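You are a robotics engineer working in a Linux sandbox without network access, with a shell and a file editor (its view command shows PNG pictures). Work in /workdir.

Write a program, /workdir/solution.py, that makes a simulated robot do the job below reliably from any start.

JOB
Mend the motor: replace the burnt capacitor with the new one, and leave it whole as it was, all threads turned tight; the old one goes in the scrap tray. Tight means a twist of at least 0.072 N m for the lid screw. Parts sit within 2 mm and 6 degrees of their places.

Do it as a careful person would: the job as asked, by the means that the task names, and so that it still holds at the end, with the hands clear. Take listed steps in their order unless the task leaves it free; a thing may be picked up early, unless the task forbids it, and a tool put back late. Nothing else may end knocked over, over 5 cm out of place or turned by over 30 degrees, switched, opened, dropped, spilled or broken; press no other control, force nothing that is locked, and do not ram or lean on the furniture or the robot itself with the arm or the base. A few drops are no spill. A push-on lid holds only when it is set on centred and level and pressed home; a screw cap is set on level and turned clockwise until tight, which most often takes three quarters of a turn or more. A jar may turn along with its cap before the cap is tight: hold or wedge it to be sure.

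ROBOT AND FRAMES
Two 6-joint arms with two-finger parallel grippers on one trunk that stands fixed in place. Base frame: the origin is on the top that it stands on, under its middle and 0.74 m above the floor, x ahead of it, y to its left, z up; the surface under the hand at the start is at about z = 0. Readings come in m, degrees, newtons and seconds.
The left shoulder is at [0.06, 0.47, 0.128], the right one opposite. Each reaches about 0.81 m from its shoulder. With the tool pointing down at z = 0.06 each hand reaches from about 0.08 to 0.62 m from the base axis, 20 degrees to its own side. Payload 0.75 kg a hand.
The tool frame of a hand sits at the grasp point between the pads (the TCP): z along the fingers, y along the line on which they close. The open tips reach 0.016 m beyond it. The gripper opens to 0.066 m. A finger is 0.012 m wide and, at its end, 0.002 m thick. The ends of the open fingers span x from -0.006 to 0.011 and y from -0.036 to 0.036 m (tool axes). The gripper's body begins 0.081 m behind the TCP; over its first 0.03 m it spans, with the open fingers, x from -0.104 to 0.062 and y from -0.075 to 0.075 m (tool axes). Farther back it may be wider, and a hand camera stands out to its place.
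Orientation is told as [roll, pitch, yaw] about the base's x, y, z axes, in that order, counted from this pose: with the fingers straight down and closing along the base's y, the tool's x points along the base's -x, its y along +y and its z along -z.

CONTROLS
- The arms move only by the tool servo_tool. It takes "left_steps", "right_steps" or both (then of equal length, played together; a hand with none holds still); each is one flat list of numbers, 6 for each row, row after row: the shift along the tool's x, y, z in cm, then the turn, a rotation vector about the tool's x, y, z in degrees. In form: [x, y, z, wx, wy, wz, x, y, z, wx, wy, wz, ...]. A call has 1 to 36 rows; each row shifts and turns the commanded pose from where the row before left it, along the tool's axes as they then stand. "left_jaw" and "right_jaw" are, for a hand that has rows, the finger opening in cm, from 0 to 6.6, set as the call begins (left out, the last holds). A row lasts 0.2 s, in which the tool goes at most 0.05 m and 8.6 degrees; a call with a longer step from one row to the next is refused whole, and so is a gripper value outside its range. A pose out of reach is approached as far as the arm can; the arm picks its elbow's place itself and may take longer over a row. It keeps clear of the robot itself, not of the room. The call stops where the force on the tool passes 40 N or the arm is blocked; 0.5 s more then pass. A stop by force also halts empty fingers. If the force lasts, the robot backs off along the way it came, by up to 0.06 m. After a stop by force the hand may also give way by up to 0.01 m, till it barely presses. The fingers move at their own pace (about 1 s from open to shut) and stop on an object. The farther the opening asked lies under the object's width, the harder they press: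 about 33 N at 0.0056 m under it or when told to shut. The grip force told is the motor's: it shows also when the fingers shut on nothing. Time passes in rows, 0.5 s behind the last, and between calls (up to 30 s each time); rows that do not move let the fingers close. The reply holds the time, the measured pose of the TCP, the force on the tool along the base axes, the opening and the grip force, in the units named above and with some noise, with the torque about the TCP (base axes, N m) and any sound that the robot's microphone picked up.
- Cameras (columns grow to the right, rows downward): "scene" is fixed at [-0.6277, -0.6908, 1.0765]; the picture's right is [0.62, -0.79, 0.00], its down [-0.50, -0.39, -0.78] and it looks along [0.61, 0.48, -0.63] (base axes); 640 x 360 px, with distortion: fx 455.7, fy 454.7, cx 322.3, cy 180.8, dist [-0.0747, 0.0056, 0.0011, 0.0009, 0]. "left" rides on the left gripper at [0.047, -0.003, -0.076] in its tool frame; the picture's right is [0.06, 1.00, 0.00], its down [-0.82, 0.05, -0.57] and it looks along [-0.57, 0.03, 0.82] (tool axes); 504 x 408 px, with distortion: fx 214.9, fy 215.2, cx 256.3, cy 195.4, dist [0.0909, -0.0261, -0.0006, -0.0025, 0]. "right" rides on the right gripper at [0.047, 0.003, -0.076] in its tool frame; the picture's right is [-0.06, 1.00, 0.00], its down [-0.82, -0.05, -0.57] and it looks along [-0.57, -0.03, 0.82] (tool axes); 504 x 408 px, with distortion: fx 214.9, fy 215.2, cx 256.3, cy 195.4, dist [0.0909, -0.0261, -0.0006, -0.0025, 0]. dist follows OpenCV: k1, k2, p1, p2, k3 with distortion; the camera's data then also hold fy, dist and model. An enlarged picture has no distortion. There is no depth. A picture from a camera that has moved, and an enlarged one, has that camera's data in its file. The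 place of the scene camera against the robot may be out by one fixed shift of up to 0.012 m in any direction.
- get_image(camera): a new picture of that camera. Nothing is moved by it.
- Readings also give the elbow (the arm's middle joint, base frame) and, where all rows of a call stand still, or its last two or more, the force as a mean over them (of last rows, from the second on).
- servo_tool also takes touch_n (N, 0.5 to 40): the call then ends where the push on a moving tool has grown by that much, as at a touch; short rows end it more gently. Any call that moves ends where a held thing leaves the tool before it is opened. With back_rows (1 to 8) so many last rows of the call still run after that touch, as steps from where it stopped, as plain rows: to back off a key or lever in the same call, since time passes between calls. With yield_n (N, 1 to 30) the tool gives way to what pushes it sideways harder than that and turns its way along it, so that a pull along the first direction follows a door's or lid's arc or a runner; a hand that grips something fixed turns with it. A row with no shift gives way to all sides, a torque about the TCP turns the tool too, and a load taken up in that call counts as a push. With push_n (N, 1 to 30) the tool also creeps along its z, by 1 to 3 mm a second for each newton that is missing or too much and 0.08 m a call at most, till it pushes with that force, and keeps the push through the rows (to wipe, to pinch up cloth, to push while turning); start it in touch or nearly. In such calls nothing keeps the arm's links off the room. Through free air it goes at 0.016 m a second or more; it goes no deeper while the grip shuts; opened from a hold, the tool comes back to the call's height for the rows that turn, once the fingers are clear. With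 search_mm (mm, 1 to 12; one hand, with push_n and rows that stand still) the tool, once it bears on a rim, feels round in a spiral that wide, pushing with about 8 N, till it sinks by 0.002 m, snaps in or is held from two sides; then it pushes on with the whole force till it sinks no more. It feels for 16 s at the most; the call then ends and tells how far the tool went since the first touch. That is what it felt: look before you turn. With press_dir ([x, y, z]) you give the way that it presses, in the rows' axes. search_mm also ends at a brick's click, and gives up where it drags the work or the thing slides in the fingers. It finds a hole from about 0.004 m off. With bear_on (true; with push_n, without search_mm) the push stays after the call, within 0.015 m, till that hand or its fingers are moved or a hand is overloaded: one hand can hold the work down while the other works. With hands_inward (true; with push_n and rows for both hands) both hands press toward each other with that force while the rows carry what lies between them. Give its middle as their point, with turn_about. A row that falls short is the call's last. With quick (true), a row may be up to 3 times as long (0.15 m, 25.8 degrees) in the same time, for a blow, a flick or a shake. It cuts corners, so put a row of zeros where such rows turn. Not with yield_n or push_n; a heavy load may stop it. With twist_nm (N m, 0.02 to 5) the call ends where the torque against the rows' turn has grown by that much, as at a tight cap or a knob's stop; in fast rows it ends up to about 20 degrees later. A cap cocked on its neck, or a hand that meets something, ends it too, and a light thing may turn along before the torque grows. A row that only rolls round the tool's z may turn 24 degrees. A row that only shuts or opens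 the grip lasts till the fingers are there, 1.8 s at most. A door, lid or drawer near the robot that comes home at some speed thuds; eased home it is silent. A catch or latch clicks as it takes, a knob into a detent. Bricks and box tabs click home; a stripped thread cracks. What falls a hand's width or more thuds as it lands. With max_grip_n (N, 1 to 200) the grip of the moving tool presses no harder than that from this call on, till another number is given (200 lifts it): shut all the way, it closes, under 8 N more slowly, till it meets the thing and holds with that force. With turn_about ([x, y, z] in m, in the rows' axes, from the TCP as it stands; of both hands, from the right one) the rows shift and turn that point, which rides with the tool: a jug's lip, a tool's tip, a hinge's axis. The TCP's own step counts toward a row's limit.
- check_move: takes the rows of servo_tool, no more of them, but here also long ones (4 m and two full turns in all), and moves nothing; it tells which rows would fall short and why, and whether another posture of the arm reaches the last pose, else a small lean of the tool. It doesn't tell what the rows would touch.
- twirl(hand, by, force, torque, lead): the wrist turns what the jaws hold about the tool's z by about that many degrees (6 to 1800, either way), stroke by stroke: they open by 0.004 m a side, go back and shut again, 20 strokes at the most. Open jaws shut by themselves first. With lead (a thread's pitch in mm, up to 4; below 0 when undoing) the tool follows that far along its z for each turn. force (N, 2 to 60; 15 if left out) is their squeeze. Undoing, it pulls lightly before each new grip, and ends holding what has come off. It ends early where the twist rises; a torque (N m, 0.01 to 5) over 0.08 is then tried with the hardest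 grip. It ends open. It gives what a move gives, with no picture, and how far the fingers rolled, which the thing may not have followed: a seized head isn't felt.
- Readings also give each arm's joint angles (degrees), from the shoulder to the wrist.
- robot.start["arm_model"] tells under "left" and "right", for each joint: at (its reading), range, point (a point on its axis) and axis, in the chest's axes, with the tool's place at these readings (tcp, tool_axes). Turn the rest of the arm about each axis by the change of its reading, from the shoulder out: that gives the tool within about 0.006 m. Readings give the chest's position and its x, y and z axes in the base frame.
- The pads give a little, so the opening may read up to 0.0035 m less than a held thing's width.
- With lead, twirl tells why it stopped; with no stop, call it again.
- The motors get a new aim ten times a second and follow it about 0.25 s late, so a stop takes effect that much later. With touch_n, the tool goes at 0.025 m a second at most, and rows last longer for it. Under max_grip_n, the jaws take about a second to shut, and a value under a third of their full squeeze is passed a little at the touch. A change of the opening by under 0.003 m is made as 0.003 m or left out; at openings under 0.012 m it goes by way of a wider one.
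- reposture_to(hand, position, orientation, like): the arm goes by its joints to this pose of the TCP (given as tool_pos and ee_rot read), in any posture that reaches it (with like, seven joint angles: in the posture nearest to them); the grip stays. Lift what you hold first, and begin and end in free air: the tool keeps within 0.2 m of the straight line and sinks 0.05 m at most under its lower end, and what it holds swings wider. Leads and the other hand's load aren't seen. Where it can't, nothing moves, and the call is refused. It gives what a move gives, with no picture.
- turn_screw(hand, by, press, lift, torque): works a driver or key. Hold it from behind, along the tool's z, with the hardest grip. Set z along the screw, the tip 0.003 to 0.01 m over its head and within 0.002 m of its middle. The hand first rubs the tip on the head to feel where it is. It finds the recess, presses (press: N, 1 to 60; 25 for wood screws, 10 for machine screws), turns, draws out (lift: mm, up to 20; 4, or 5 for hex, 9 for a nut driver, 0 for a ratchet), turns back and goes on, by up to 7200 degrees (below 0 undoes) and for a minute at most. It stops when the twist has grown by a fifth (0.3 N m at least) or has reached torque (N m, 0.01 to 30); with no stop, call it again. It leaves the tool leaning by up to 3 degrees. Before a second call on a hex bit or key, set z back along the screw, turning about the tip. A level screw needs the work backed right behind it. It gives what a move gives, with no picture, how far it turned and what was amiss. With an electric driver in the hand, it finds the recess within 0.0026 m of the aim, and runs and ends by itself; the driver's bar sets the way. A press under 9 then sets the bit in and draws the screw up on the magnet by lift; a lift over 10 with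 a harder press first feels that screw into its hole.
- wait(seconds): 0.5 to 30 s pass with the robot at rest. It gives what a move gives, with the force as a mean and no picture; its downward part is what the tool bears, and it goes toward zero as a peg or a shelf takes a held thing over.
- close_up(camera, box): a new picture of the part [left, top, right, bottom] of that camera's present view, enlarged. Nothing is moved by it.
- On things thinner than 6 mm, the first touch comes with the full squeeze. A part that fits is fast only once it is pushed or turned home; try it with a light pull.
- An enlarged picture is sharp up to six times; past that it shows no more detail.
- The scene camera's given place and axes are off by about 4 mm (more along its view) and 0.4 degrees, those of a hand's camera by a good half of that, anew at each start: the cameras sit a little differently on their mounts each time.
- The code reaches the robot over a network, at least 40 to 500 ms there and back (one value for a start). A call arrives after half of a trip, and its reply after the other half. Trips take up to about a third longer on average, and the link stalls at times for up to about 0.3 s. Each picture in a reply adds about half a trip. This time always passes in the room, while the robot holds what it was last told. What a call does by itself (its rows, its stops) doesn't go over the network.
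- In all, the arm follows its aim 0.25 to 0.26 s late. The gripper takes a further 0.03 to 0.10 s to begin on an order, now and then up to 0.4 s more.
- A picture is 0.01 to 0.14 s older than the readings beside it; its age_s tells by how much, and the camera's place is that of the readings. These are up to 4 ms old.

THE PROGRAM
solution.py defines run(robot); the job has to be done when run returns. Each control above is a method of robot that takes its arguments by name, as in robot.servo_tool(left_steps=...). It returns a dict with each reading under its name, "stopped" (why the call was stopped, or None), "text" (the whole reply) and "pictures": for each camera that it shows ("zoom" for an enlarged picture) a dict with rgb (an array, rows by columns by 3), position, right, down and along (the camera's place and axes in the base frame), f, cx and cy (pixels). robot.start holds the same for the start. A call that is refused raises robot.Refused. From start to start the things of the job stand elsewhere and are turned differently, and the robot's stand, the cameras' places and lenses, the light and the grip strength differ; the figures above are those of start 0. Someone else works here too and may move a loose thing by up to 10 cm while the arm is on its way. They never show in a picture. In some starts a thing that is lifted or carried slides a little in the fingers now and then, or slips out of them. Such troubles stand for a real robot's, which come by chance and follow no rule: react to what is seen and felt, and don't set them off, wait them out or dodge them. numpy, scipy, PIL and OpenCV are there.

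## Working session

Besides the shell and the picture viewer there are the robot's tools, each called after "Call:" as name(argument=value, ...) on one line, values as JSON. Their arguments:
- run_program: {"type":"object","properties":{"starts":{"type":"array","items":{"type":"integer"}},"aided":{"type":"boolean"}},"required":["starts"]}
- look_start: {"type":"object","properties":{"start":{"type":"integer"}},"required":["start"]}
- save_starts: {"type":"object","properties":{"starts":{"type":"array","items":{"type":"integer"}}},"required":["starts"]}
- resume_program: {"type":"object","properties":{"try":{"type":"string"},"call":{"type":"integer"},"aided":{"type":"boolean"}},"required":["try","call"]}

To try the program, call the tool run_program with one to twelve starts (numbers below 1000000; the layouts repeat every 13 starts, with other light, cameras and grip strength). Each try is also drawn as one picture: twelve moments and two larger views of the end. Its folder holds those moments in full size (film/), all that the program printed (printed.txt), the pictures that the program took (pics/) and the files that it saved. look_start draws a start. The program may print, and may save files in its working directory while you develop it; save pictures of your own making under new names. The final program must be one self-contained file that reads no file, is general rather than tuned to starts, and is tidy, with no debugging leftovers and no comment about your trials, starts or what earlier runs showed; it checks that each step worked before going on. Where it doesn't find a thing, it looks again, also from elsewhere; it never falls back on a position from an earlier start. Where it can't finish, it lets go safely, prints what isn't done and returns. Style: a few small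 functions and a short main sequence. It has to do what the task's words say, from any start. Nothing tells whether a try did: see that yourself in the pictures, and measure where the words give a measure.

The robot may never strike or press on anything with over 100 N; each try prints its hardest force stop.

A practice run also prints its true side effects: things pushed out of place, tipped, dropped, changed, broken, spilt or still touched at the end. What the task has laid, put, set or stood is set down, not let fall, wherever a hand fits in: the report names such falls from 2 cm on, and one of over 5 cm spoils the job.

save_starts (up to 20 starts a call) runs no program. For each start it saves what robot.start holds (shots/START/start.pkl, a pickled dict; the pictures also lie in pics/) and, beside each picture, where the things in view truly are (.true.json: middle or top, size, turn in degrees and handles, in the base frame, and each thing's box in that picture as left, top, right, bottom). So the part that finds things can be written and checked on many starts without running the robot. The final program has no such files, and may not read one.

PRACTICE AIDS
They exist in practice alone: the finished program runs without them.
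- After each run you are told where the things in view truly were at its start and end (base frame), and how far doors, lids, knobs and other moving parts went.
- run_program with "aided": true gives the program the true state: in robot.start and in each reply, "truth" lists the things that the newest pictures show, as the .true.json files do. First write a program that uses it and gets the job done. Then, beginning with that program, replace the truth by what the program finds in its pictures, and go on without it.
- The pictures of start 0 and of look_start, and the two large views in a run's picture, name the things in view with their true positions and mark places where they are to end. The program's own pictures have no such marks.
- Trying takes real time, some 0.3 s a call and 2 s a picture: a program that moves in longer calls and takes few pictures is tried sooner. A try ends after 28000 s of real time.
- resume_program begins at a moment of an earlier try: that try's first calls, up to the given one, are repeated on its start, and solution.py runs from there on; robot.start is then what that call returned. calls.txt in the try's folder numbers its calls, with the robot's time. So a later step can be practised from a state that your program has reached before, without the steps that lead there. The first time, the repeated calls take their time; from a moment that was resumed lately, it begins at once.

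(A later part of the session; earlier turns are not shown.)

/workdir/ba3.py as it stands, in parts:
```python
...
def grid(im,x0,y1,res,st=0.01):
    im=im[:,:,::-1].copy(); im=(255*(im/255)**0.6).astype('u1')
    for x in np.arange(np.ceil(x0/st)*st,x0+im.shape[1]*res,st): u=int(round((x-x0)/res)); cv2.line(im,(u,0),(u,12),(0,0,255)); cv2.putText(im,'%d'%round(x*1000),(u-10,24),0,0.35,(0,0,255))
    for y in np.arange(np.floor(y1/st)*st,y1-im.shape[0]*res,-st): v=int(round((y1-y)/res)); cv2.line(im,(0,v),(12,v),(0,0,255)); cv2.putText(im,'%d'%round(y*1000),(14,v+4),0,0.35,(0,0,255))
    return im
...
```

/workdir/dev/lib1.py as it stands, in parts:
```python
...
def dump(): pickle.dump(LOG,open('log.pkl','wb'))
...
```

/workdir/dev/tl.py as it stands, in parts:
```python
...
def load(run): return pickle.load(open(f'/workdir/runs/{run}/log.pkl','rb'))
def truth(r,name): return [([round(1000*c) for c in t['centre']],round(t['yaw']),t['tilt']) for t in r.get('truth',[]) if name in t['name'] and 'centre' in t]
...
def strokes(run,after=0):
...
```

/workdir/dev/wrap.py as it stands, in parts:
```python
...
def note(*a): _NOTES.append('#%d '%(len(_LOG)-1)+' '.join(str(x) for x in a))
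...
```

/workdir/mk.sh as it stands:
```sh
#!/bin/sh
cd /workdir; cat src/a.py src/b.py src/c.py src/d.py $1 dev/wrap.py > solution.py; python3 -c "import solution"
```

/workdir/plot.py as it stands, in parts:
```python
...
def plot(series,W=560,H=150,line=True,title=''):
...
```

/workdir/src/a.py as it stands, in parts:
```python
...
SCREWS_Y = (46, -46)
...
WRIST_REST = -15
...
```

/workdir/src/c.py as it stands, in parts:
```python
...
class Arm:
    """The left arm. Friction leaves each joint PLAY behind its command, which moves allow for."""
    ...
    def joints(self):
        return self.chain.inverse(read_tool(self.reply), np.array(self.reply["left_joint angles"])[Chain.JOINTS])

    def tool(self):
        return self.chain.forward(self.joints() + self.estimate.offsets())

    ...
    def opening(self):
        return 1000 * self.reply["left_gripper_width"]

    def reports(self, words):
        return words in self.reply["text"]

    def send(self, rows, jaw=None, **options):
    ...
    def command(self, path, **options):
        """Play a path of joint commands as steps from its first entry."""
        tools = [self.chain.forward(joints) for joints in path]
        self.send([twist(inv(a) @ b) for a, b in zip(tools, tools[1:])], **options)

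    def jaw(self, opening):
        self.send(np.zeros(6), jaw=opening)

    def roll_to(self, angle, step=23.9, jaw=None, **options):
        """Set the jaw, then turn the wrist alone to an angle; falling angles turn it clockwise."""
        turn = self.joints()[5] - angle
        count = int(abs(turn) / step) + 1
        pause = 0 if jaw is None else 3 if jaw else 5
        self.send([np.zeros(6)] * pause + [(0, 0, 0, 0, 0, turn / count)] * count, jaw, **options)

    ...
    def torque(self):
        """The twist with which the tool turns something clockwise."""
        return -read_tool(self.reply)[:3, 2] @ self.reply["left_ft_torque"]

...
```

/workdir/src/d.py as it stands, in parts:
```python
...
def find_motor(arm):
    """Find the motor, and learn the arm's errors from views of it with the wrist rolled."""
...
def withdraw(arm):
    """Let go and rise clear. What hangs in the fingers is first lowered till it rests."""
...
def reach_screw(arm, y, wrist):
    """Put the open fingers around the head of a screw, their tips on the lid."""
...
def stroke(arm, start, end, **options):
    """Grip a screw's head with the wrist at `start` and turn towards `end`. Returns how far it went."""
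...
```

```bash
cd /workdir && grep -n -B6 -A4 "left the tool" runs/038_start212/notes.txt | cut -c1-170 | head -60; python3 - <<'E'
exec(open('/workdir/dev/tl.py').read())
for s in (212,220,215): print(s); strokes(f'038_start{s}')
E
```

```text
44-#87 free_place (3) [303.6 -24.7  40.    0.    0.    2.3] 
45-#91   fit [56] [0.92] moved [-0.2 -0.4 -0.8 -0.   0.1  0.2]
46-#96 settle (5)  t207 [ -0.4  22.5 177.3] [-3.7 -0.7  0.2] F[1.9, -4.8, 0.1] w65.9
47-#105 sink (9) False t218 [ -0.9  22.  149.8] [ 0.3 -0.   0.1] F[0.1, -2.0, 0.5] w65.9
48-#106 jaw (1)  t220 [ -0.7  22.1 149.7] [ 0.3 -0.1  0.1] F[1.0, -1.7, -0.3] w54.9
49-#106 take (19) [-22.5   0.5 -11.6 127.3 127.1   0.6] t220 [ -0.7  22.1 149.7] [ 0.3 -0.1  0.1] F[1.0, -1.7, -0.3] w54.9
50:#108    TEXT stopped in row 2 (left hand): the held thing left the tool; the commanded pose is now the measured one
51-#109 jaw (1)  t226 [ -0.1  22.6 211.7] [ 0.1 -0.   0.3] F[-0.6, -1.1, 0.3] w41.4
52-#115   fit [56, 150] [0.92 0.78] moved [-0.7  0.2 -0.5  0.   0.  -0. ]
53-#125 settle (8)  t246 [ -0.5  47.5 185. ] [  -0.3   -1.3 -140.6] F[1.1, -4.4, 0.3] w18.5
54-#129 sink (4) True t251 [ -0.7  47.7 178.3] [  -0.2    0.6 -140.7] F[-1.1, 1.2, 6.2] w18.3
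55-#129 reach_screw (18)  t251 [ -0.7  47.7 178.2] [  -0.2    0.6 -140.7] F[-1.1, 1.2, 6.2] w18.3
56-#131 stroke (2) 308.648 t257 [  0.3  47.1 178.2] [  0.2   0.1 167.1] F[0.2, -0.5, -0.1] w7.8
57-#133 stroke (2) 308.217 t266 [  0.   46.8 177.9] [  0.2   0.3 166.6] F[0.0, -1.0, 0.8] w7.8
58:#135    TEXT stopped in row 18 (left hand): the held thing left the tool; the commanded pose is now the measured one
59-#136 jaw (1)  t277 [-11.7  42.3 179.3] [  1.7   2.1 163.2] F[-1.5, -2.6, 1.0] w13.7
60-#142   fit [56, 150] [0.92 0.78] moved [-0.1  0.  -0.2 -0.  -0.  -0. ]
61-#152 settle (8)  t300 [ -0.1  46.9 186.4] [  -0.2   -2.  -140.7] F[-1.8, 4.3, -1.8] w18.3
62-#157 sink (5) True t306 [  0.4  43.8 178. ] [   0.1   -0.1 -140.7] F[1.9, -1.8, 2.5] w18.3
--
70-#170 jaw (1)  t359 [ -0.   42.8 178.3] [ -0.1   0.4 167.2] F[-0.7, 1.9, -0.4] w21.7
71-#172 undo_screw (34)  t363 [  0.5  43.7 216.3] [ 0.2  0.  -1.1] F[0.0, -1.4, -1.5] w21.7
72-#176   fit [56, 150] [0.54 0.36] moved [-0.1 -0.7 -0.2 -0.1  0.  -0.2]
73-#180 settle (2)  t376 [  0.5 -44.9 186.1] [  -0.6   -1.5 -143.2] F[0.5, -6.9, 1.0] w18.1
74-#185 sink (5) True t381 [  0.7 -45.4 177.5] [  -0.2   -0.  -143.2] F[-1.1, 2.9, -0.6] w18.1
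75-#185 reach_screw (13)  t381 [  0.7 -45.4 177.7] [  -0.2   -0.  -143.2] F[-1.1, 2.9, -0.6] w18.1
76:#187    TEXT stopped in row 11 (left hand): the held thing left the tool; the commanded pose is now the measured one
77-#188 jaw (1)  t388 [ 14.3 -42.1 178.3] [ 0.2 -1.1 -6.5] F[5.2, -2.9, 1.6] w13.3
78-#194   fit [56, 150] [0.58 0.42] moved [-0.1 -0.7  0.2 -0.1  0.  -0. ]
79-#198 settle (2)  t403 [  0.2 -45.1 185.5] [  -0.3   -1.6 -143.5] F[-0.5, 4.1, -1.4] w17.9
80-#203 sink (5) True t409 [  0.7 -46.4 177.5] [  -0.2   -0.3 -143.5] F[0.7, -6.5, 6.6] w17.9
212
   #37 A: F-308(-143/150,+0.4,w7.8) F-307(164/150,+0.4,w7.8) F-306(111/151,+0.6,w7.8) F-307(58/152,+0.7,w7.8) F-307(5/152,+1.0,w7.8) F-307(-55/152,+0.5,w7.8)
   #71 B: F-308(-143/150,+0.7,w7.7) F-308(164/150,+2.2,w7.3) F-308(103/151,+3.2,w7.4) F-306(46/152,+3.5,w7.4) F-307(-7/152,+3.9,w7.4) F-308(-66/153,+2.1,w7.8)
   #131 A: F-308(-62/152,+0.0,w7.8) F-306(-62/152,-0.2,w7.8) F-304!(-90/152,+1.3,w0.0)
   #159 A: F-309(-127/152,+0.1,w7.7) F-306(178/152,+0.0,w7.8) F-306(117/152,+0.0,w7.8) F-308(60/152,-0.1,w7.8) F-308(3/152,+0.1,w7.8) F-307(-59/153,+0.2,w7.7)
   #187 B: F-136!(-82/152,+0.3,w0.0)
   #205 B: F-309(-100/152,+0.2,w7.8) F-307(-152/152,+1.1,w7.8) F-307(157/152,+1.3,w7.8) F-307(99/152,+0.6,w7.8) F-307(45/152,+0.5,w7.8) F-307(-9/152,+0.7,w7.8)
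   #385 A: F308(24/152,-0.1,w7.8) F307(84/151,+0.1,w7.8) F306(145/150,+0.1,w7.8) F306(-159/150,+0.1,w7.8) F250*(-27/149,-0.1,w7.7) F4*(-37/149,+0.2,w7.7) s28(-37/149,+0.3,w7.8) s2(-37/149,+0.3,w7.7)
   #429 B: F89*(34/152,-0.1,w7.8) F307(88/151,-0.1,w7.8) F306(141/151,+0.3,w7.8) F307(-165/150,-0.1,w7.7) F307(-114/149,+0.0,w7.8) F155*(121/149,+0.0,w7.7) F5*(140/149,+0.1,w7.8) s30(122/149,+0.1,w7.7) s2(122/149,+0.0,w7.8)
220
   #36 A: F-307(-142/150,+0.7,w7.7) F-307(164/150,+1.5,w8.0) F-306(110/151,+1.9,w7.7) F-306(56/152,+2.3,w7.7) F-306(-1/152,+2.5,w7.7) F-306(-57/152,+2.2,w8.0)
   #63 B: F-308(-141/150,+0.5,w7.7) F-307(167/150,+0.9,w7.7) F-306(114/151,+0.6,w8.0) F-308(58/152,+1.2,w7.7) F-307(2/152,+0.6,w7.7) F-307(-48/152,+0.6,w7.7)
   #234 A: F69*(-136/152,+0.1,w7.7) F156*(71/152,+0.0,w7.7) F308(124/151,-0.1,w8.0) F307(177/150,+0.0,w7.7) F307(-129/150,-0.1,w7.7) F304*(-66/149,+0.0,w7.7) F6*(-48/149,+0.0,w7.7) s28(-68/149,+1.0,w7.3) s1(-68/149,+1.1,w7.7) F2*(-53/149,+1.1,w7.3) s28(-68/149,+1.1,w7.3) s2(-68/149,+1.2,w7.7) F3*(-53/149,+1.2,w7.7) s28(-69/149,+1.2,w7.3) s1(-69/149,+1.3,w7.7) F1*(-55/149,+1.2,w7.3) s27(-68/149,+1.1,w7.3) s2(-68/149,+1.1,w7.7) F0*(-70/149,+1.2,w7.3) s27(-70/149,+1.1,w7.3) s2(-70/149,+1.2,w7.7) F0*(-73/149,+1.2,w7.3) s28(-73/149,+1.1,w7.3) s2(-74/149,+1.3,w7.7) F1*(-75/149,+1.3,w7.3) s28(-75/149,+1.1,w7.3) s3(-75/149,+1.1,w7.7) F1*(-75/149,+1.2,w7.3) s27(-76/149,+1.2,w7.3) s2(-76/149,+1.1,w7.7)
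   #397 B: F84*(-120/152,+0.1,w7.7) F100*(139/152,+0.4,w8.0) F88*(53/152,+0.1,w7.7) F84*(-31/151,+0.1,w7.7) F102*(-133/151,+0.1,w8.0) F107*(122/151,+0.1,w7.7) F148*(-26/151,-0.1,w8.0) F92*(-120/150,+0.1,w7.7) F106*(134/150,+0.2,w7.7) F109*(24/150,+0.2,w7.7) F94*(-68/150,+0.0,w8.0) F148*(145/149,+0.1,w8.0) F175*(-27/149,+0.2,w7.7) F13*(-23/149,+0.3,w7.7) s29(-37/149,+0.2,w7.7) s2(-38/149,+0.7,w7.3)
215
   #34 A: F-309(-141/150,+0.6,w8.0) F-307(166/150,+1.2,w8.0) F-306(111/151,+1.6,w7.8) F-306(58/152,+2.3,w7.6) F-306(3/152,+2.2,w7.8) F-306(-50/152,+1.8,w7.8)
   #68 B: F-308(-143/150,+0.6,w7.8) F-307(164/150,+1.1,w8.0) F-307(110/151,+1.8,w7.8) F-307(57/152,+1.7,w7.8) F-306(3/152,+1.5,w7.8) F-307(-55/152,+1.7,w8.0)
   #252 A: F16*(34/152,+0.0,w7.8) s30(11/152,+0.3,w7.8) s2(8/152,+0.1,w7.8) F307(33/151,+0.0,w7.8) F306(86/151,+0.0,w8.0) F307(142/150,+0.1,w7.8) F306(-163/149,+0.1,w7.8) F161*(58/149,+0.1,w7.6) F8*(72/149,+0.1,w8.0) s28(51/149,+0.2,w7.6) s1(51/149,+0.1,w7.6)
   #309 B: F94*(-87/152,-0.1,w7.6) F135*(140/152,+0.0,w7.8) F139*(2/151,+0.0,w7.8) F308(55/151,-0.1,w7.8) F156*(-98/150,+0.2,w7.8) F148*(120/150,+0.1,w7.8) F159*(-38/150,+0.1,w8.0) F162*(162/149,+0.0,w7.8) F148*(22/149,+0.0,w8.0) F25*(21/149,-0.1,w7.6) F18*(16/149,+0.0,w8.0) s27(7/149,+0.0,w8.0) s2(7/149,+0.2,w7.8) F10*(-2/149,+1.2,w7.4) s28(-2/149,+0.9,w7.6) s1(-2/149,+1.0,w7.2)
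```

```bash
cd /workdir && grep borne runs/038_start220/notes.txt | cut -c1-40 | tr '\n' ' '; python3 - <<'E'
exec(open('/workdir/dev/tl.py').read())
L,E=load('038_start212')
for i in list(range(105,112))+[129,130,131,132,133,134,135,136,157,159,185,186,187]:
    r=L[i][2]
    if 't' in r: print(i,r['t'],np.round(np.array(r['left_tool_pos'])*1000),r['left_gripper_width'],truth(r,'box lid'),truth(r,'lid screw'))
E
cat > dev/e.py <<'E'

def yaw(arm,y):
    s=[t for t in arm.reply.get('truth',[]) if t['name']=='lid screw']
    return min(s,key=lambda t:abs(t['centre'][1]*1000-(arm.estimate.state[19]+y)))['yaw'] if s else np.nan
def dev_run(robot):
    arm=Arm(robot); find_motor(arm); out={}
    for y in SCREWS_Y:
        reach_screw(arm,y,WRIST_REST)
        z0=arm.tool()[2,3]
        if y>0:
            while arm.tool()[2,3]<z0+0.3:
                j=arm.joints(); arm.command([j,j-arm.SHOULDER*0.12]); arm.lead[1]-=0.12
        def steps(n,d):
            o=[]
            for _ in range(n):
                arm.send((0,0,0,0,0,d)); o.append((d,arm.joints()[5],arm.torque(),yaw(arm,y),arm.tool()[2,3]-z0,arm.opening(),arm.reply['left_force'][2]))
            return o
        o=steps(8,1.5)+steps(8,-1.5)
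        arm.jaw(0); o+=steps(16,-2)+steps(45,1.5)
        out[y]=o; withdraw(arm)
    _pk.dump(out,open('tq.pkl','wb'))
E
./mk.sh dev/e.py
```

```text
#260 borne_twist (10) 0.053  #276 borne_twist (10) 0.071  #292 borne_twist (10) 0.072  #308 borne_twist (10) 0.063  #324 borne_twist (10) 0.078  #340 borne_twist (10) 0.064  #356 borne_twist (10) 0.064  #372 borne_twist (10) 0.080  #437 borne_twist (10) 0.082  105 217.5 [131.  74. 155.] 0.0659 [([140, 50, 142], -90, 0)] [([140, 96, 152], -53, 0), ([140, 4, 152], -66, 0)]
106 219.5 [131.  74. 155.] 0.0549 [([140, 50, 142], -90, 0)] [([140, 96, 152], -53, 0), ([140, 4, 152], -66, 0)]
107 222.6 [131.  75. 170.] 0.0549 [([140, 50, 144], -89, 0)] [([140, 96, 152], -64, 0), ([140, 4, 152], -8, 0)]
108 224.1 [131.  75. 216.] 0.0273 [([140, 50, 142], -90, 0)] [([140, 96, 152], -64, 0), ([140, 4, 152], -8, 0)]
109 225.7 [131.  76. 217.] 0.0414 [([140, 50, 142], -90, 0)] [([140, 96, 152], -64, 0), ([140, 4, 152], -8, 0)]
110 226.8 [131.  77. 219.] 0.0414 [([140, 50, 142], -90, 0)] [([140, 96, 152], -64, 0), ([140, 4, 152], -8, 0)]
111 228.1 [132.  76. 221.] 0.0414 [([140, 50, 142], -90, 0)] [([140, 96, 152], -64, 0), ([140, 4, 152], -8, 0)]
129 250.7 [129. 100. 183.] 0.0183 [([140, 50, 142], -90, 0)] [([140, 96, 152], -64, 0), ([140, 4, 152], -8, 0)]
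130 252.3 [130.  99. 183.] 0.0185 [([140, 50, 142], -90, 0)] [([140, 96, 152], -64, 0), ([140, 4, 152], -8, 0)]
131 257.1 [130.  99. 183.] 0.0078 [([140, 50, 142], -90, 0)] [([140, 96, 152], -62, 0), ([140, 4, 152], -8, 0)]
132 261.4 [131.  99. 182.] 0.0169 [([139, 51, 142], -90, 0)] [([140, 96, 152], -62, 0), ([140, 4, 152], -8, 0)]
133 266.3 [130.  99. 183.] 0.0078 [([140, 51, 142], -90, 0)] [([140, 96, 152], -62, 0), ([140, 4, 152], -8, 0)]
134 270.6 [129. 100. 183.] 0.0169 [([140, 50, 142], -90, 0)] [([140, 96, 152], -62, 0), ([140, 4, 152], -8, 0)]
135 275.9 [122.  95. 184.] 0.0 [([140, 51, 142], -90, 0)] [([140, 96, 152], -90, 0), ([140, 4, 152], -8, 0)]
136 277.1 [118.  94. 185.] 0.0137 [([140, 51, 142], -90, 0)] [([140, 96, 152], -74, 0), ([140, 4, 152], -8, 0)]
157 305.6 [131.  96. 183.] 0.0183 [([140, 50, 142], -90, 0)] [([140, 96, 152], -74, 0), ([140, 4, 152], -8, 0)]
159 312.1 [130.  96. 183.] 0.0077 [([140, 50, 142], -91, 0)] [([140, 97, 152], -127, 1), ([140, 4, 152], -9, 0)]
185 381.1 [134.   8. 183.] 0.0181 [([140, 49, 142], -91, 0)] [([140, 4, 152], -9, 0)]
186 382.8 [134.   7. 183.] 0.0181 [([140, 49, 142], -91, 0)] [([140, 4, 152], -9, 0)]
187 386.6 [141.  10. 183.] 0.0 [([140, 50, 142], -90, 0)] [([140, 4, 152], -82, 0)]
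```

Call:
run_program(starts=[220,215], aided=true)

```text
start 220: the program ran to its end; ended at 187 s after 220 calls; force stops 0; side effects: none; picture: runs/039_start220/film.png
truly, at the start (base frame, m): terminal box lid middle [0.14, 0.1, 0.142], turned -90.0 degrees; new capacitor middle [0.156, -0.083, 0.034], turned -90.0 degrees; scrap top [0.069, 0.292, 0.004], turned -97.0 degrees; leaflet middle [0.363, 0.442, 0.133], turned -91.0 degrees; returned motor middle [0.14, 0.092, 0.072], turned -90.0 degrees; scrap tray middle [0.069, 0.292, 0.015], turned -97.0 degrees
truly, at the end (base frame, m): terminal box lid middle [0.14, 0.1, 0.142], turned -90.0 degrees; new capacitor middle [0.156, -0.083, 0.034], turned -90.0 degrees; lid screw middle [0.14, 0.054, 0.149], turned -97.0 degrees; scrap top [0.069, 0.292, 0.004], turned -97.0 degrees; returned motor middle [0.14, 0.092, 0.072], turned -90.0 degrees; stubby screwdriver middle [0.033, -0.117, 0.017], turned 49.0 degrees; scrap tray middle [0.069, 0.292, 0.015], turned -97.0 degrees

start 215: the program ran to its end; ended at 86 s after 88 calls; force stops 0; side effects: none; picture: runs/039_start215/film.png
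truly, at the start (base frame, m): terminal box lid middle [0.14, 0.1, 0.142], turned -90.0 degrees; new capacitor middle [0.156, -0.083, 0.034], turned -90.0 degrees; scrap top [0.209, 0.351, 0.004], turned -100.0 degrees; leaflet middle [0.436, 0.286, 0.133], turned -82.0 degrees; scrap tray middle [0.209, 0.351, 0.015], turned -100.0 degrees
truly, at the end (base frame, m): terminal box lid middle [0.14, 0.1, 0.142], turned -90.0 degrees; new capacitor middle [0.156, -0.083, 0.034], turned -90.0 degrees; lid screw middle [0.14, 0.146, 0.149], turned -68.0 degrees; lid screw middle [0.14, 0.054, 0.149], turned -90.0 degrees; returned motor middle [0.14, 0.092, 0.072], turned -90.0 degrees; scrap tray middle [0.209, 0.351, 0.015], turned -100.0 degrees; stubby screwdriver middle [0.05, -0.101, 0.017], turned 84.0 degrees; leaflet middle [0.436, 0.286, 0.133], turned -82.0 degrees
EXC Unfinished('a part slipped out of the fingers')
```

```bash
cd /workdir && python3 - <<'E'
import pickle,numpy as np
import matplotlib; matplotlib.use('Agg'); import matplotlib.pyplot as P
o=pickle.load(open('runs/039_start220/tq.pkl','rb'))
f,a=P.subplots(2,3,figsize=(16,8))
for r,(y,d) in zip(a,o.items()):
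    d=np.array(d); lag=np.cumsum(d[:,0])+d[:,1]-d[0,1]-d[0,0]
    r[0].plot(d[:,2],'.-',label='torque'); r[0].plot(lag*0.06,'.-',label='lag*0.06'); r[0].legend(); r[0].grid()
    r[1].plot(d[:,3],lag,'.-'); r[1].grid(); r[1].set_xlabel('true yaw'); r[1].set_ylabel('lag')
    r[2].plot(d[:,4],label='z'); r[2].plot(d[:,5]-7,label='w-7'); r[2].plot(d[:,6]/10,label='Fz/10'); r[2].set_ylim(-1,2); r[2].legend(); r[2].grid()
    print(np.polyfit(lag,d[:,2],1))
P.tight_layout(); P.savefig('v/a.png',dpi=80)
E
python3 - <<'E'
exec(open('/workdir/dev/tl.py').read())
L,E=load('038_start212')
for i in (106,107,108,157,158,159,185,186,187,203,204,205): r=L[i][2]; print(i,np.round(np.array(r['left_tool_pos'])*1000,1),r['left_force'],r['left_grasp_force'],r['left_joint angles'])
E
```

```text
106 [131.1  74.3 154.6] [1.0, -1.7, -0.3] 33.6 [76.6, 9.2, 0.0, 92.6, 6.5, 78.0, -12.2]
107 [131.2  75.  169.7] [0.3, -1.1, -3.7] 33.0 [76.6, 8.5, 0.0, 90.6, 6.5, 80.6, -12.2]
108 [131.   75.4 216. ] [0.9, 0.1, -2.7] 0.0 [76.5, 7.7, 0.0, 82.8, 6.6, 89.2, -12.2]
157 [130.6  96.2 182.6] [1.9, -1.8, 2.5] 0.0 [75.9, 4.0, 0.0, 94.1, 6.6, 81.3, -153.9]
158 [130.7  96.2 182.7] [-0.1, 1.5, 2.6] 0.2 [75.7, 4.0, 0.0, 94.1, 6.9, 81.3, -155.1]
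159 [130.5  95.9 182.8] [0.0, 1.2, 1.9] 33.2 [75.8, 4.0, 0.0, 94.1, 6.9, 81.2, 154.1]
185 [134.1   7.6 183. ] [-1.1, 2.9, -0.6] 0.0 [78.0, 21.5, 0.0, 69.2, 6.8, 88.6, -154.4]
186 [134.3   6.7 183.1] [1.0, -4.3, 2.6] 0.0 [78.0, 21.5, 0.0, 69.2, 6.8, 88.4, -154.9]
187 [140.6  10.2 183.4] [0.0, -1.4, 1.1] 24.6 [77.3, 21.4, 0.0, 69.3, 6.3, 89.0, -18.8]
203 [134.    6.4 183.2] [0.7, -6.5, 6.6] 0.1 [78.0, 21.6, 0.0, 69.1, 6.9, 88.4, -154.8]
204 [134.    6.5 183.2] [1.0, -5.3, 4.3] 0.0 [78.0, 21.5, 0.0, 69.2, 6.8, 88.3, -154.8]
205 [133.6   7.6 183.4] [-1.1, 1.2, 1.0] 33.4 [78.1, 21.4, 0.0, 69.4, 6.8, 88.3, 154.4]Traceback (most recent call last):
  File "<stdin>", line 2, in <module>
ModuleNotFoundError: No module named 'matplotlib'
```

View /workdir/v/a.png

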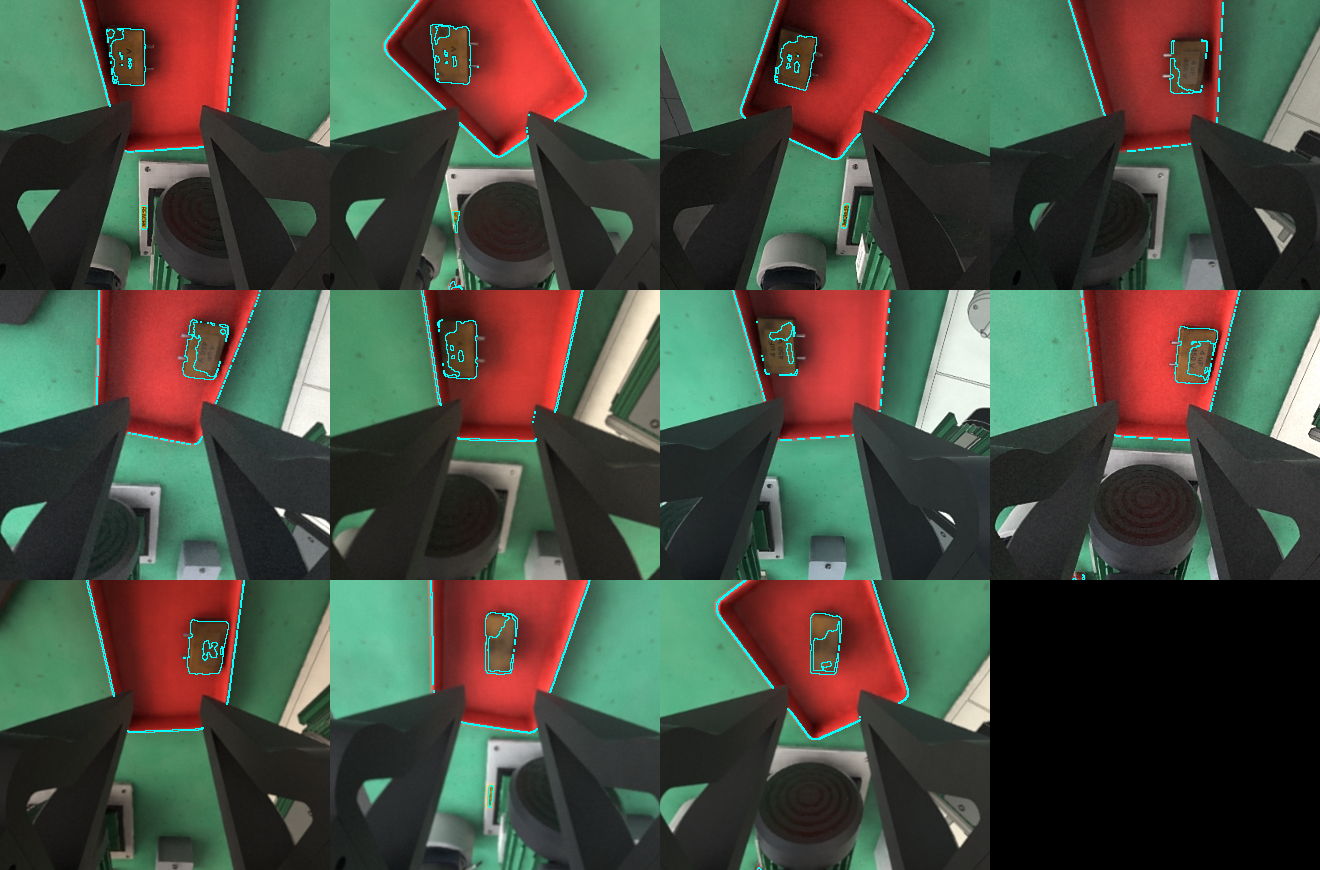

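```bash
cd /workdir && python3 - <<'E'
import pickle,numpy as np
np.set_printoptions(precision=2,suppress=True,linewidth=250)
o=pickle.load(open('runs/039_start220/tq.pkl','rb'))
for y,d in o.items():
    d=np.array(d); lag=np.cumsum(d[:,0])+d[:,1]-d[0,1]-d[0,0]
    print(y,np.polyfit(lag,d[:,2],1)*1000,'res',np.std(d[:,2]-np.polyval(np.polyfit(lag,d[:,2],1),lag)).round(3))
    print(' idle',lag[:8].mean(),lag[9:16].mean(),d[:8,2].mean(),d[8:16,2].mean())
    print(' ',*['%d:%.2f'%(a,b) for a,b in zip(d[16:,3],lag[16:])])
    print('  z',d[16::6,4],'w',d[16::6,5],'mean tq last 20 %.3f'%d[-20:,2].mean(), 'free %.3f'%d[34:44,2].mean())
E
```

```text
46 [98.53 37.78] res 0.037
 idle 0.07743804039178892 -0.4806972768312249 0.010649115807287396 -0.0038499977668899924
  -90:-0.76 -88:-0.76 -87:-0.84 -85:-0.64 -83:-0.82 -81:-0.76 -79:-0.57 -77:-0.37 -75:-0.35 -73:-0.53 -71:-0.73 -69:-0.39 -67:-0.46 -65:-0.91 -63:-0.49 -61:-0.68 -62:-0.09 -63:0.00 -65:0.09 -67:-0.23 -68:-0.16 -69:0.23 -71:-0.09 -72:0.10 -74:0.17 -75:0.16 -77:-0.05 -78:0.34 -80:-0.18 -81:0.21 -83:-0.10 -84:0.29 -86:-0.01 -87:0.27 -88:0.16 -90:0.16 -90:-0.06 -91:0.33 -92:0.11 -92:0.27 -92:-0.10 -92:0.47 -93:0.35 -93:-0.04 -93:0.11 -93:0.29 -93:0.10 -93:0.12 -93:-0.16 -93:-0.08 -93:0.01 -93:-0.00 -93:0.18 -93:-0.10 -93:0.40 -93:0.08 -94:-0.19 -94:0.19 -95:0.42 -95:0.24 -96:0.22
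  z [1.68 1.79 1.88 1.89 1.88 1.89 1.9  1.89 1.99 2.09 2.1 ] w [7.7 7.7 7.7 7.7 7.7 7.7 7.7 7.3 7.3 7.3 7.3] mean tq last 20 0.068 free 0.009
-46 [86.44 26.5 ] res 0.031
 idle 0.14224853095447454 -0.5961439531397852 0.011623448853844793 -0.03536315352434657
  -88:-0.75 -86:-0.89 -84:-0.63 -82:-0.72 -80:-0.65 -79:-0.99 -76:-0.70 -74:-0.42 -72:-0.58 -70:-0.41 -68:-0.65 -66:-0.63 -64:-0.87 -62:-0.77 -60:-0.73 -58:-0.88 -59:0.07 -61:-0.23 -62:-0.15 -63:0.29 -65:-0.39 -66:0.07 -67:0.01 -69:-0.36 -70:0.09 -72:-0.02 -73:0.21 -74:0.21 -76:-0.32 -77:0.13 -79:-0.01 -80:0.38 -81:0.23 -82:0.10 -83:0.52 -84:0.14 -85:0.19 -86:0.36 -86:0.54 -87:0.37 -88:0.44 -88:0.13 -89:-0.01 -90:0.55 -90:0.62 -91:0.20 -92:0.54 -92:0.71 -92:0.27 -92:0.06 -93:0.47 -94:0.49 -94:0.23 -95:0.25 -95:0.45 -96:0.48 -96:0.20 -96:0.31 -96:0.48 -97:0.28 -97:0.27
  z [ 0.    0.01  0.    0.1  -0.   -0.2  -0.2  -0.19 -0.21 -0.21 -0.21] w [7.7 7.7 7.7 7.7 7.7 7.7 7.7 7.7 7.7 7.7 7.7] mean tq last 20 0.088 free 0.005
```

```bash
cd /workdir && cat > dev/e.py <<'E'

def yaw(arm,y):
    s=[t for t in arm.reply.get('truth',[]) if t['name']=='lid screw']
    return int(min(s,key=lambda t:abs(t['centre'][1]*1000-(arm.estimate.state[19]+y)))['yaw']) if s else 0
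def lean(arm,f):
    j=arm.joints(); arm.command([j+arm.lead,j+f*arm.PRESS]); arm.lead=f*arm.PRESS
def tech(arm,y,name,f,turn,step,rounds=4):
    reach_screw(arm,y,WRIST_REST); z0=arm.tool()[2,3]
    stroke(arm,-15,20,step=8); o=[name,yaw(arm,y)]
    stroke(arm,20,2,step=4); o+=[yaw(arm,y),'|']
    try:
        for k in range(rounds):
            a=(100,10)[k%2]
            arm.roll_to(a,jaw=17)
            if f: lean(arm,f)
            arm.roll_to(a-turn,jaw=0,step=step)
            o.append('%d(%+.1f w%.1f)'%(yaw(arm,y),arm.tool()[2,3]-z0,arm.opening()))
    except Unfinished: o.append('OUT')
    withdraw(arm); o.append(yaw(arm,y)); note('RES',*o)
def curve(arm,y):
    reach_screw(arm,y,WRIST_REST); stroke(arm,-15,20,step=8); o=['curve',yaw(arm,y)]
    for nm in (0.02,0.03,0.04,0.05,0.06,0.072,0.08,0.09,0.1,0.11):
        arm.roll_to(30,jaw=14); arm.roll_to(24,step=2); arm.jaw(0); j=arm.joints()[5]
        arm.send([(0,0,0,0,0,0.6)]*(36 if nm<0.035 else 24),twist_nm=nm)
        o.append('%.3f:%d%s(%.0f)'%(nm,yaw(arm,y),'Y' if arm.reports('torque grew') else 'n',j-arm.joints()[5]))
    withdraw(arm); note('RES',*o)
def dev_run(robot):
    arm=Arm(robot); find_motor(arm)
    try: curve(arm,46)
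    except Unfinished: withdraw(arm)
    for i,t in enumerate([('slow',0,27,2),('slow lean10',10,27,2),('slow lean16',16,27,2),('fast',0,40,20),('fast lean12',12,40,20),('mid lean12',12,30,6),('creep lean12',12,16,0.6)]):
        tech(arm,SCREWS_Y[(i+1)%2],*t)
E
./mk.sh dev/e.py
```

```text
(no output)
```

Call:
run_program(starts=[220,215,212], aided=true)

```text
start 220: the program ran to its end; ended at 515 s after 302 calls; force stops 0; side effects: none; picture: runs/040_start220/film.png
truly, at the start (base frame, m): terminal box lid middle [0.14, 0.1, 0.142], turned -90.0 degrees; new capacitor middle [0.156, -0.083, 0.034], turned -90.0 degrees; scrap top [0.069, 0.292, 0.004], turned -97.0 degrees; leaflet middle [0.363, 0.442, 0.133], turned -91.0 degrees; returned motor middle [0.14, 0.092, 0.072], turned -90.0 degrees; scrap tray middle [0.069, 0.292, 0.015], turned -97.0 degrees
truly, at the end (base frame, m): terminal box lid middle [0.14, 0.1, 0.142], turned -90.0 degrees; new capacitor middle [0.156, -0.083, 0.034], turned -90.0 degrees; lid screw middle [0.14, 0.054, 0.149], turned -109.0 degrees; scrap top [0.069, 0.292, 0.004], turned -97.0 degrees; returned motor middle [0.14, 0.092, 0.072], turned -90.0 degrees; stubby screwdriver middle [0.033, -0.117, 0.017], turned 49.0 degrees; scrap tray middle [0.069, 0.292, 0.015], turned -97.0 degrees

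start 215: the program ran to its end; ended at 556 s after 296 calls; force stops 0; side effects: none; picture: runs/040_start215/film.png
truly, at the start (base frame, m): terminal box lid middle [0.14, 0.1, 0.142], turned -90.0 degrees; new capacitor middle [0.156, -0.083, 0.034], turned -90.0 degrees; scrap top [0.209, 0.351, 0.004], turned -100.0 degrees; leaflet middle [0.436, 0.286, 0.133], turned -82.0 degrees; scrap tray middle [0.209, 0.351, 0.015], turned -100.0 degrees
truly, at the end (base frame, m): terminal box lid middle [0.14, 0.1, 0.142], turned -90.0 degrees; new capacitor middle [0.156, -0.083, 0.034], turned -90.0 degrees; lid screw middle [0.14, 0.054, 0.149], turned -111.0 degrees; scrap top [0.209, 0.351, 0.004], turned -100.0 degrees; returned motor middle [0.14, 0.092, 0.072], turned -90.0 degrees; stubby screwdriver middle [0.05, -0.101, 0.017], turned 84.0 degrees; scrap tray middle [0.209, 0.351, 0.015], turned -100.0 degrees; leaflet middle [0.436, 0.286, 0.133], turned -82.0 degrees

start 212: the program ran to its end; ended at 590 s after 295 calls; force stops 0; side effects: none; picture: runs/040_start212/film.png
truly, at the start (base frame, m): terminal box lid middle [0.14, 0.05, 0.142], turned -90.0 degrees; new capacitor middle [0.156, -0.133, 0.034], turned -90.0 degrees; scrap top [0.12, 0.258, 0.004], turned -49.0 degrees; leaflet middle [0.429, 0.317, 0.133], turned -76.0 degrees; scrap tray middle [0.12, 0.258, 0.015], turned -49.0 degrees; returned motor middle [0.14, 0.042, 0.072], turned -90.0 degrees
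truly, at the end (base frame, m): terminal box lid middle [0.14, 0.05, 0.142], turned -90.0 degrees; new capacitor middle [0.156, -0.133, 0.034], turned -90.0 degrees; lid screw middle [0.14, 0.004, 0.149], turned -109.0 degrees; scrap top [0.12, 0.258, 0.004], turned -49.0 degrees; returned motor middle [0.14, 0.042, 0.072], turned -90.0 degrees; stubby screwdriver middle [0.058, -0.123, 0.017], turned 85.0 degrees; scrap tray middle [0.12, 0.258, 0.015], turned -49.0 degrees; leaflet middle [0.429, 0.317, 0.133], turned -76.0 degrees
```

```bash
cd /workdir && grep -h RES runs/040_*/notes.txt | cut -c1-220
```

```text
#79 RES curve -56 0.020:-77n(21) 0.030:-79Y(2) 0.040:-85Y(7) 0.050:-90n(14) 0.060:-92n(14) 0.072:-92n(14) 0.080:-93n(14) 0.090:-94n(14) 0.100:-96n(14) 0.110:-96n(14)
#107 RES slow -56 -72 | -93(+0.3 w7.8) -96(+0.3 w7.8) -101(+0.1 w7.8) -102(+0.1 w7.8) -102
#136 RES slow lean10 -63 -80 | -100(-0.2 w7.8) -102(-0.2 w7.8) OUT -102
#170 RES slow lean16 -102 -102 | -103(+0.0 w7.8) -104(-0.1 w7.8) OUT -104
#197 RES fast -80 -92 | -96(-0.1 w7.8) -97(+0.1 w7.6) -97(+0.2 w7.8) -97(+0.3 w7.6) -97
#229 RES fast lean12 -83 -92 | -108(+0.1 w7.8) -108(+0.3 w8.0) OUT -108
#260 RES mid lean12 -97 -97 | -102(+0.1 w7.8) -103(-0.1 w7.8) -103(-0.1 w7.8) -103(-0.2 w7.8) -104
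#295 RES creep lean12 -107 -107 | -108(+0.1 w7.8) -109(-0.1 w7.8) OUT -109
#80 RES curve -56 0.020:-78n(21) 0.030:-81Y(4) 0.040:-88n(14) 0.050:-89Y(10) 0.060:-89Y(13) 0.072:-90Y(14) 0.080:-91n(14) 0.090:-91n(14) 0.100:-91n(14) 0.110:-92n(14)
#111 RES slow -56 -74 | -91(+0.7 w7.6) -95(+1.0 w7.8) -96(+1.0 w7.8) -97(+1.0 w7.8) -97
#144 RES slow lean10 -57 -75 | -100(-0.1 w7.8) -102(+0.0 w7.8) -103(+0.1 w7.8) -103(+0.0 w7.8) -104
#172 RES slow lean16 -62 -80 | -102(-0.0 w7.8) -104(-0.2 w7.8) OUT -104
#200 RES fast -103 -103 | -105(+0.1 w8.0) -105(+0.1 w8.0) -105(+1.4 w7.8) -105(+0.9 w7.8) -105
#232 RES fast lean12 -82 -92 | -104(+0.2 w8.0) -107(+0.1 w8.0) -107(+0.1 w0.0) -107(+0.1 w8.0) -107
#265 RES mid lean12 -101 -101 | -104(+0.1 w7.8) -104(-0.1 w7.8) -105(-0.0 w8.0) -105(+0.2 w7.8) -105
#296 RES creep lean12 -107 -107 | -108(-0.0 w7.8) -109(+0.1 w7.8) -110(-0.0 w7.8) -111(-0.0 w7.8) -111
#79 RES curve -56 0.020:-77n(21) 0.030:-86Y(9) 0.040:-86Y(4) 0.050:-87Y(6) 0.060:-89Y(8) 0.072:-90Y(9) 0.080:-93n(14) 0.090:-94n(14) 0.100:-94n(14) 0.110:-95n(14)
#106 RES slow -55 -72 | -91(-0.1 w7.7) -100(-0.2 w8.0) -101(+0.8 w7.7) -101(+0.9 w7.7) -101
#140 RES slow lean10 -62 -79 | -99(+0.1 w8.0) -103(+0.3 w7.7) -103(+0.1 w0.0) -99(+0.5 w0.0) -99
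#174 RES slow lean16 -83 -93 | -103(-0.2 w8.0) -105(+0.0 w7.7) -106(+0.1 w7.7) -107(+0.0 w7.7) -107
#207 RES fast -65 -83 | -96(+0.1 w8.0) -97(+0.2 w8.0) -97(+0.3 w7.7) -99(+1.0 w7.3) -99
#240 RES fast lean12 -106 -106 | -106(+0.0 w7.7) -107(-0.1 w7.7) -107(+0.1 w8.0) -107(+0.1 w8.0) -107
#271 RES mid lean12 -73 -91 | -102(+0.3 w8.0) -105(+0.0 w7.7) -105(+0.1 w0.0) -104(+0.2 w0.0) -104
#302 RES creep lean12 -106 -106 | -107(-0.1 w7.7) -108(-0.1 w7.7) -108(-0.0 w7.7) -109(-0.2 w7.7) -109
```

```bash
cd /workdir && cat > dev/e.py <<'E'

def yaw(arm,y):
    s=[t for t in arm.reply.get('truth',[]) if t['name']=='lid screw']
    return int(min(s,key=lambda t:abs(t['centre'][1]*1000-(arm.estimate.state[19]+y)))['yaw']) if s else 0
def lean(arm,f):
    j=arm.joints(); arm.command([j+arm.lead,j+f*arm.PRESS]); arm.lead=f*arm.PRESS
def meas(arm,a,f,n=18,d=1.5):
    arm.roll_to(a,jaw=17); lean(arm,f); arm.roll_to(a-3,jaw=0,step=2); r=[]; F=[]
    for _ in range(n): arm.send((0,0,0,0,0,d)); r.append(arm.torque()); F.append(arm.reply['left_force'][2])
    w=arm.opening(); lean(arm,2); return '%.3f(F%.0f w%.1f)'%(np.mean(r),np.mean(F),w)
def tech(arm,y,f):
    reach_screw(arm,y,WRIST_REST); o=['lean',f]
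    try:
        arm.roll_to(-40,jaw=17); lean(arm,f+4); arm.roll_to(30,jaw=0,step=8); lean(arm,2); o+=[yaw(arm,y)]
        o+=['free',meas(arm,40,f),yaw(arm,y)]
        arm.roll_to(100,jaw=17); lean(arm,f); arm.roll_to(100-(yaw(arm,y)+105),jaw=0,step=3); lean(arm,2); o+=[yaw(arm,y)]
        o+=['seated',meas(arm,10,f),yaw(arm,y)]
        o+=['seated',meas(arm,-80,f),yaw(arm,y)]
    except Unfinished: o.append('OUT')
    withdraw(arm); o.append(yaw(arm,y)); note('RES',*o)
def dev_run(robot):
    arm=Arm(robot); find_motor(arm)
    for y,f in ((46,6),(-46,10),(46,15),(-46,24)): tech(arm,y,f)
E
./mk.sh dev/e.py
```

```text
(no output)
```

Call:
run_program(starts=[220,215,213], aided=true)

```text
start 220: the program ran to its end; ended at 395 s after 395 calls; force stops 0; side effects: none; picture: runs/041_start220/film.png
truly, at the start (base frame, m): terminal box lid middle [0.14, 0.1, 0.142], turned -90.0 degrees; new capacitor middle [0.156, -0.083, 0.034], turned -90.0 degrees; scrap top [0.069, 0.292, 0.004], turned -97.0 degrees; leaflet middle [0.363, 0.442, 0.133], turned -91.0 degrees; returned motor middle [0.14, 0.092, 0.072], turned -90.0 degrees; scrap tray middle [0.069, 0.292, 0.015], turned -97.0 degrees
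truly, at the end (base frame, m): terminal box lid middle [0.14, 0.1, 0.142], turned -90.0 degrees; new capacitor middle [0.156, -0.083, 0.034], turned -90.0 degrees; lid screw middle [0.14, 0.054, 0.149], turned -110.0 degrees; scrap top [0.069, 0.292, 0.004], turned -97.0 degrees; returned motor middle [0.14, 0.092, 0.072], turned -90.0 degrees; stubby screwdriver middle [0.033, -0.117, 0.017], turned 49.0 degrees; scrap tray middle [0.069, 0.292, 0.015], turned -97.0 degrees

start 215: the program ran to its end; ended at 441 s after 391 calls; force stops 0; side effects: none; picture: runs/041_start215/film.png
truly, at the start (base frame, m): terminal box lid middle [0.14, 0.1, 0.142], turned -90.0 degrees; new capacitor middle [0.156, -0.083, 0.034], turned -90.0 degrees; scrap top [0.209, 0.351, 0.004], turned -100.0 degrees; leaflet middle [0.436, 0.286, 0.133], turned -82.0 degrees; scrap tray middle [0.209, 0.351, 0.015], turned -100.0 degrees
truly, at the end (base frame, m): terminal box lid middle [0.14, 0.1, 0.142], turned -90.0 degrees; new capacitor middle [0.156, -0.083, 0.034], turned -90.0 degrees; lid screw middle [0.14, 0.054, 0.149], turned -108.0 degrees; scrap top [0.209, 0.351, 0.004], turned -100.0 degrees; returned motor middle [0.14, 0.092, 0.072], turned -90.0 degrees; stubby screwdriver middle [0.05, -0.101, 0.017], turned 84.0 degrees; scrap tray middle [0.209, 0.351, 0.015], turned -100.0 degrees; leaflet middle [0.436, 0.286, 0.133], turned -82.0 degrees

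start 213: the program ran to its end; ended at 447 s after 380 calls; force stops 0; side effects: none; picture: runs/041_start213/film.png
truly, at the start (base frame, m): terminal box lid middle [0.14, 0.1, 0.142], turned -90.0 degrees; new capacitor middle [0.156, -0.083, 0.034], turned -90.0 degrees; scrap top [0.037, 0.287, 0.004], turned -117.0 degrees; leaflet middle [0.334, 0.425, 0.133], turned -88.0 degrees; returned motor middle [0.14, 0.092, 0.072], turned -90.0 degrees; scrap tray middle [0.037, 0.287, 0.015], turned -117.0 degrees
truly, at the end (base frame, m): terminal box lid middle [0.14, 0.1, 0.142], turned -90.0 degrees; new capacitor middle [0.156, -0.083, 0.034], turned -90.0 degrees; lid screw middle [0.14, 0.054, 0.149], turned -110.0 degrees; scrap top [0.037, 0.287, 0.004], turned -117.0 degrees; returned motor middle [0.14, 0.092, 0.072], turned -90.0 degrees; stubby screwdriver middle [-0.041, -0.114, 0.017], turned 88.0 degrees; scrap tray middle [0.037, 0.287, 0.015], turned -117.0 degrees; leaflet middle [0.334, 0.425, 0.133], turned -88.0 degrees
```

```bash
cd /workdir && grep -h -E "RES|crack" runs/041_*/notes.txt | cut -c1-220
```

```text
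#109 RES lean 6 -21 free 0.034(F6 w7.8) -51 -95 seated 0.107(F4 w7.8) -104 seated 0.084(F5 w7.8) -106 -106
#199 RES lean 10 -20 free 0.049(F12 w7.8) -52 -99 seated 0.115(F12 w7.8) -104 seated 0.100(F11 w7.8) -107 -107
#289 RES lean 15 -38 free 0.039(F14 w7.8) -69 -96 seated 0.112(F16 w7.8) -104 seated 0.114(F11 w7.8) -107 -107
#380 RES lean 24 -39 free 0.063(F23 w7.8) -69 -93 seated 0.138(F23 w7.8) -107 seated 0.121(F20 w7.8) -110 -110
#114 RES lean 6 -21 free 0.021(F6 w7.8) -50 -94 seated 0.096(F5 w7.8) -102 seated 0.088(F7 w7.8) -104 -104
#205 RES lean 10 -21 free 0.027(F6 w7.8) -50 -98 seated 0.098(F8 w7.8) -104 seated 0.089(F8 w7.8) -106 -106
#294 RES lean 15 -35 free 0.048(F16 w8.0) -65 -94 seated 0.112(F18 w7.8) -104 seated 0.112(F19 w7.8) -106 -106
#391 RES lean 24 -38 free 0.047(F23 w8.0) -68 -93 seated 0.127(F23 w7.8) -106 seated 0.116(F21 w7.8) -108 -108
#114 RES lean 6 -23 free 0.029(F6 w7.7) -52 -98 seated 0.094(F5 w8.0) -102 seated 0.096(F7 w8.0) -105 -105
#212 RES lean 10 -20 free 0.041(F9 w7.7) -52 -98 seated 0.116(F9 w8.0) -104 seated 0.100(F7 w8.0) -107 -107
#303 RES lean 15 -36 free 0.047(F14 w8.0) -67 -94 seated 0.115(F12 w7.7) -104 seated 0.112(F15 w7.7) -107 -107
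#395 RES lean 24 -58 free 0.062(F21 w7.7) -88 -100 seated 0.137(F23 w8.0) -107 seated 0.123(F23 w7.7) -110 -110
```

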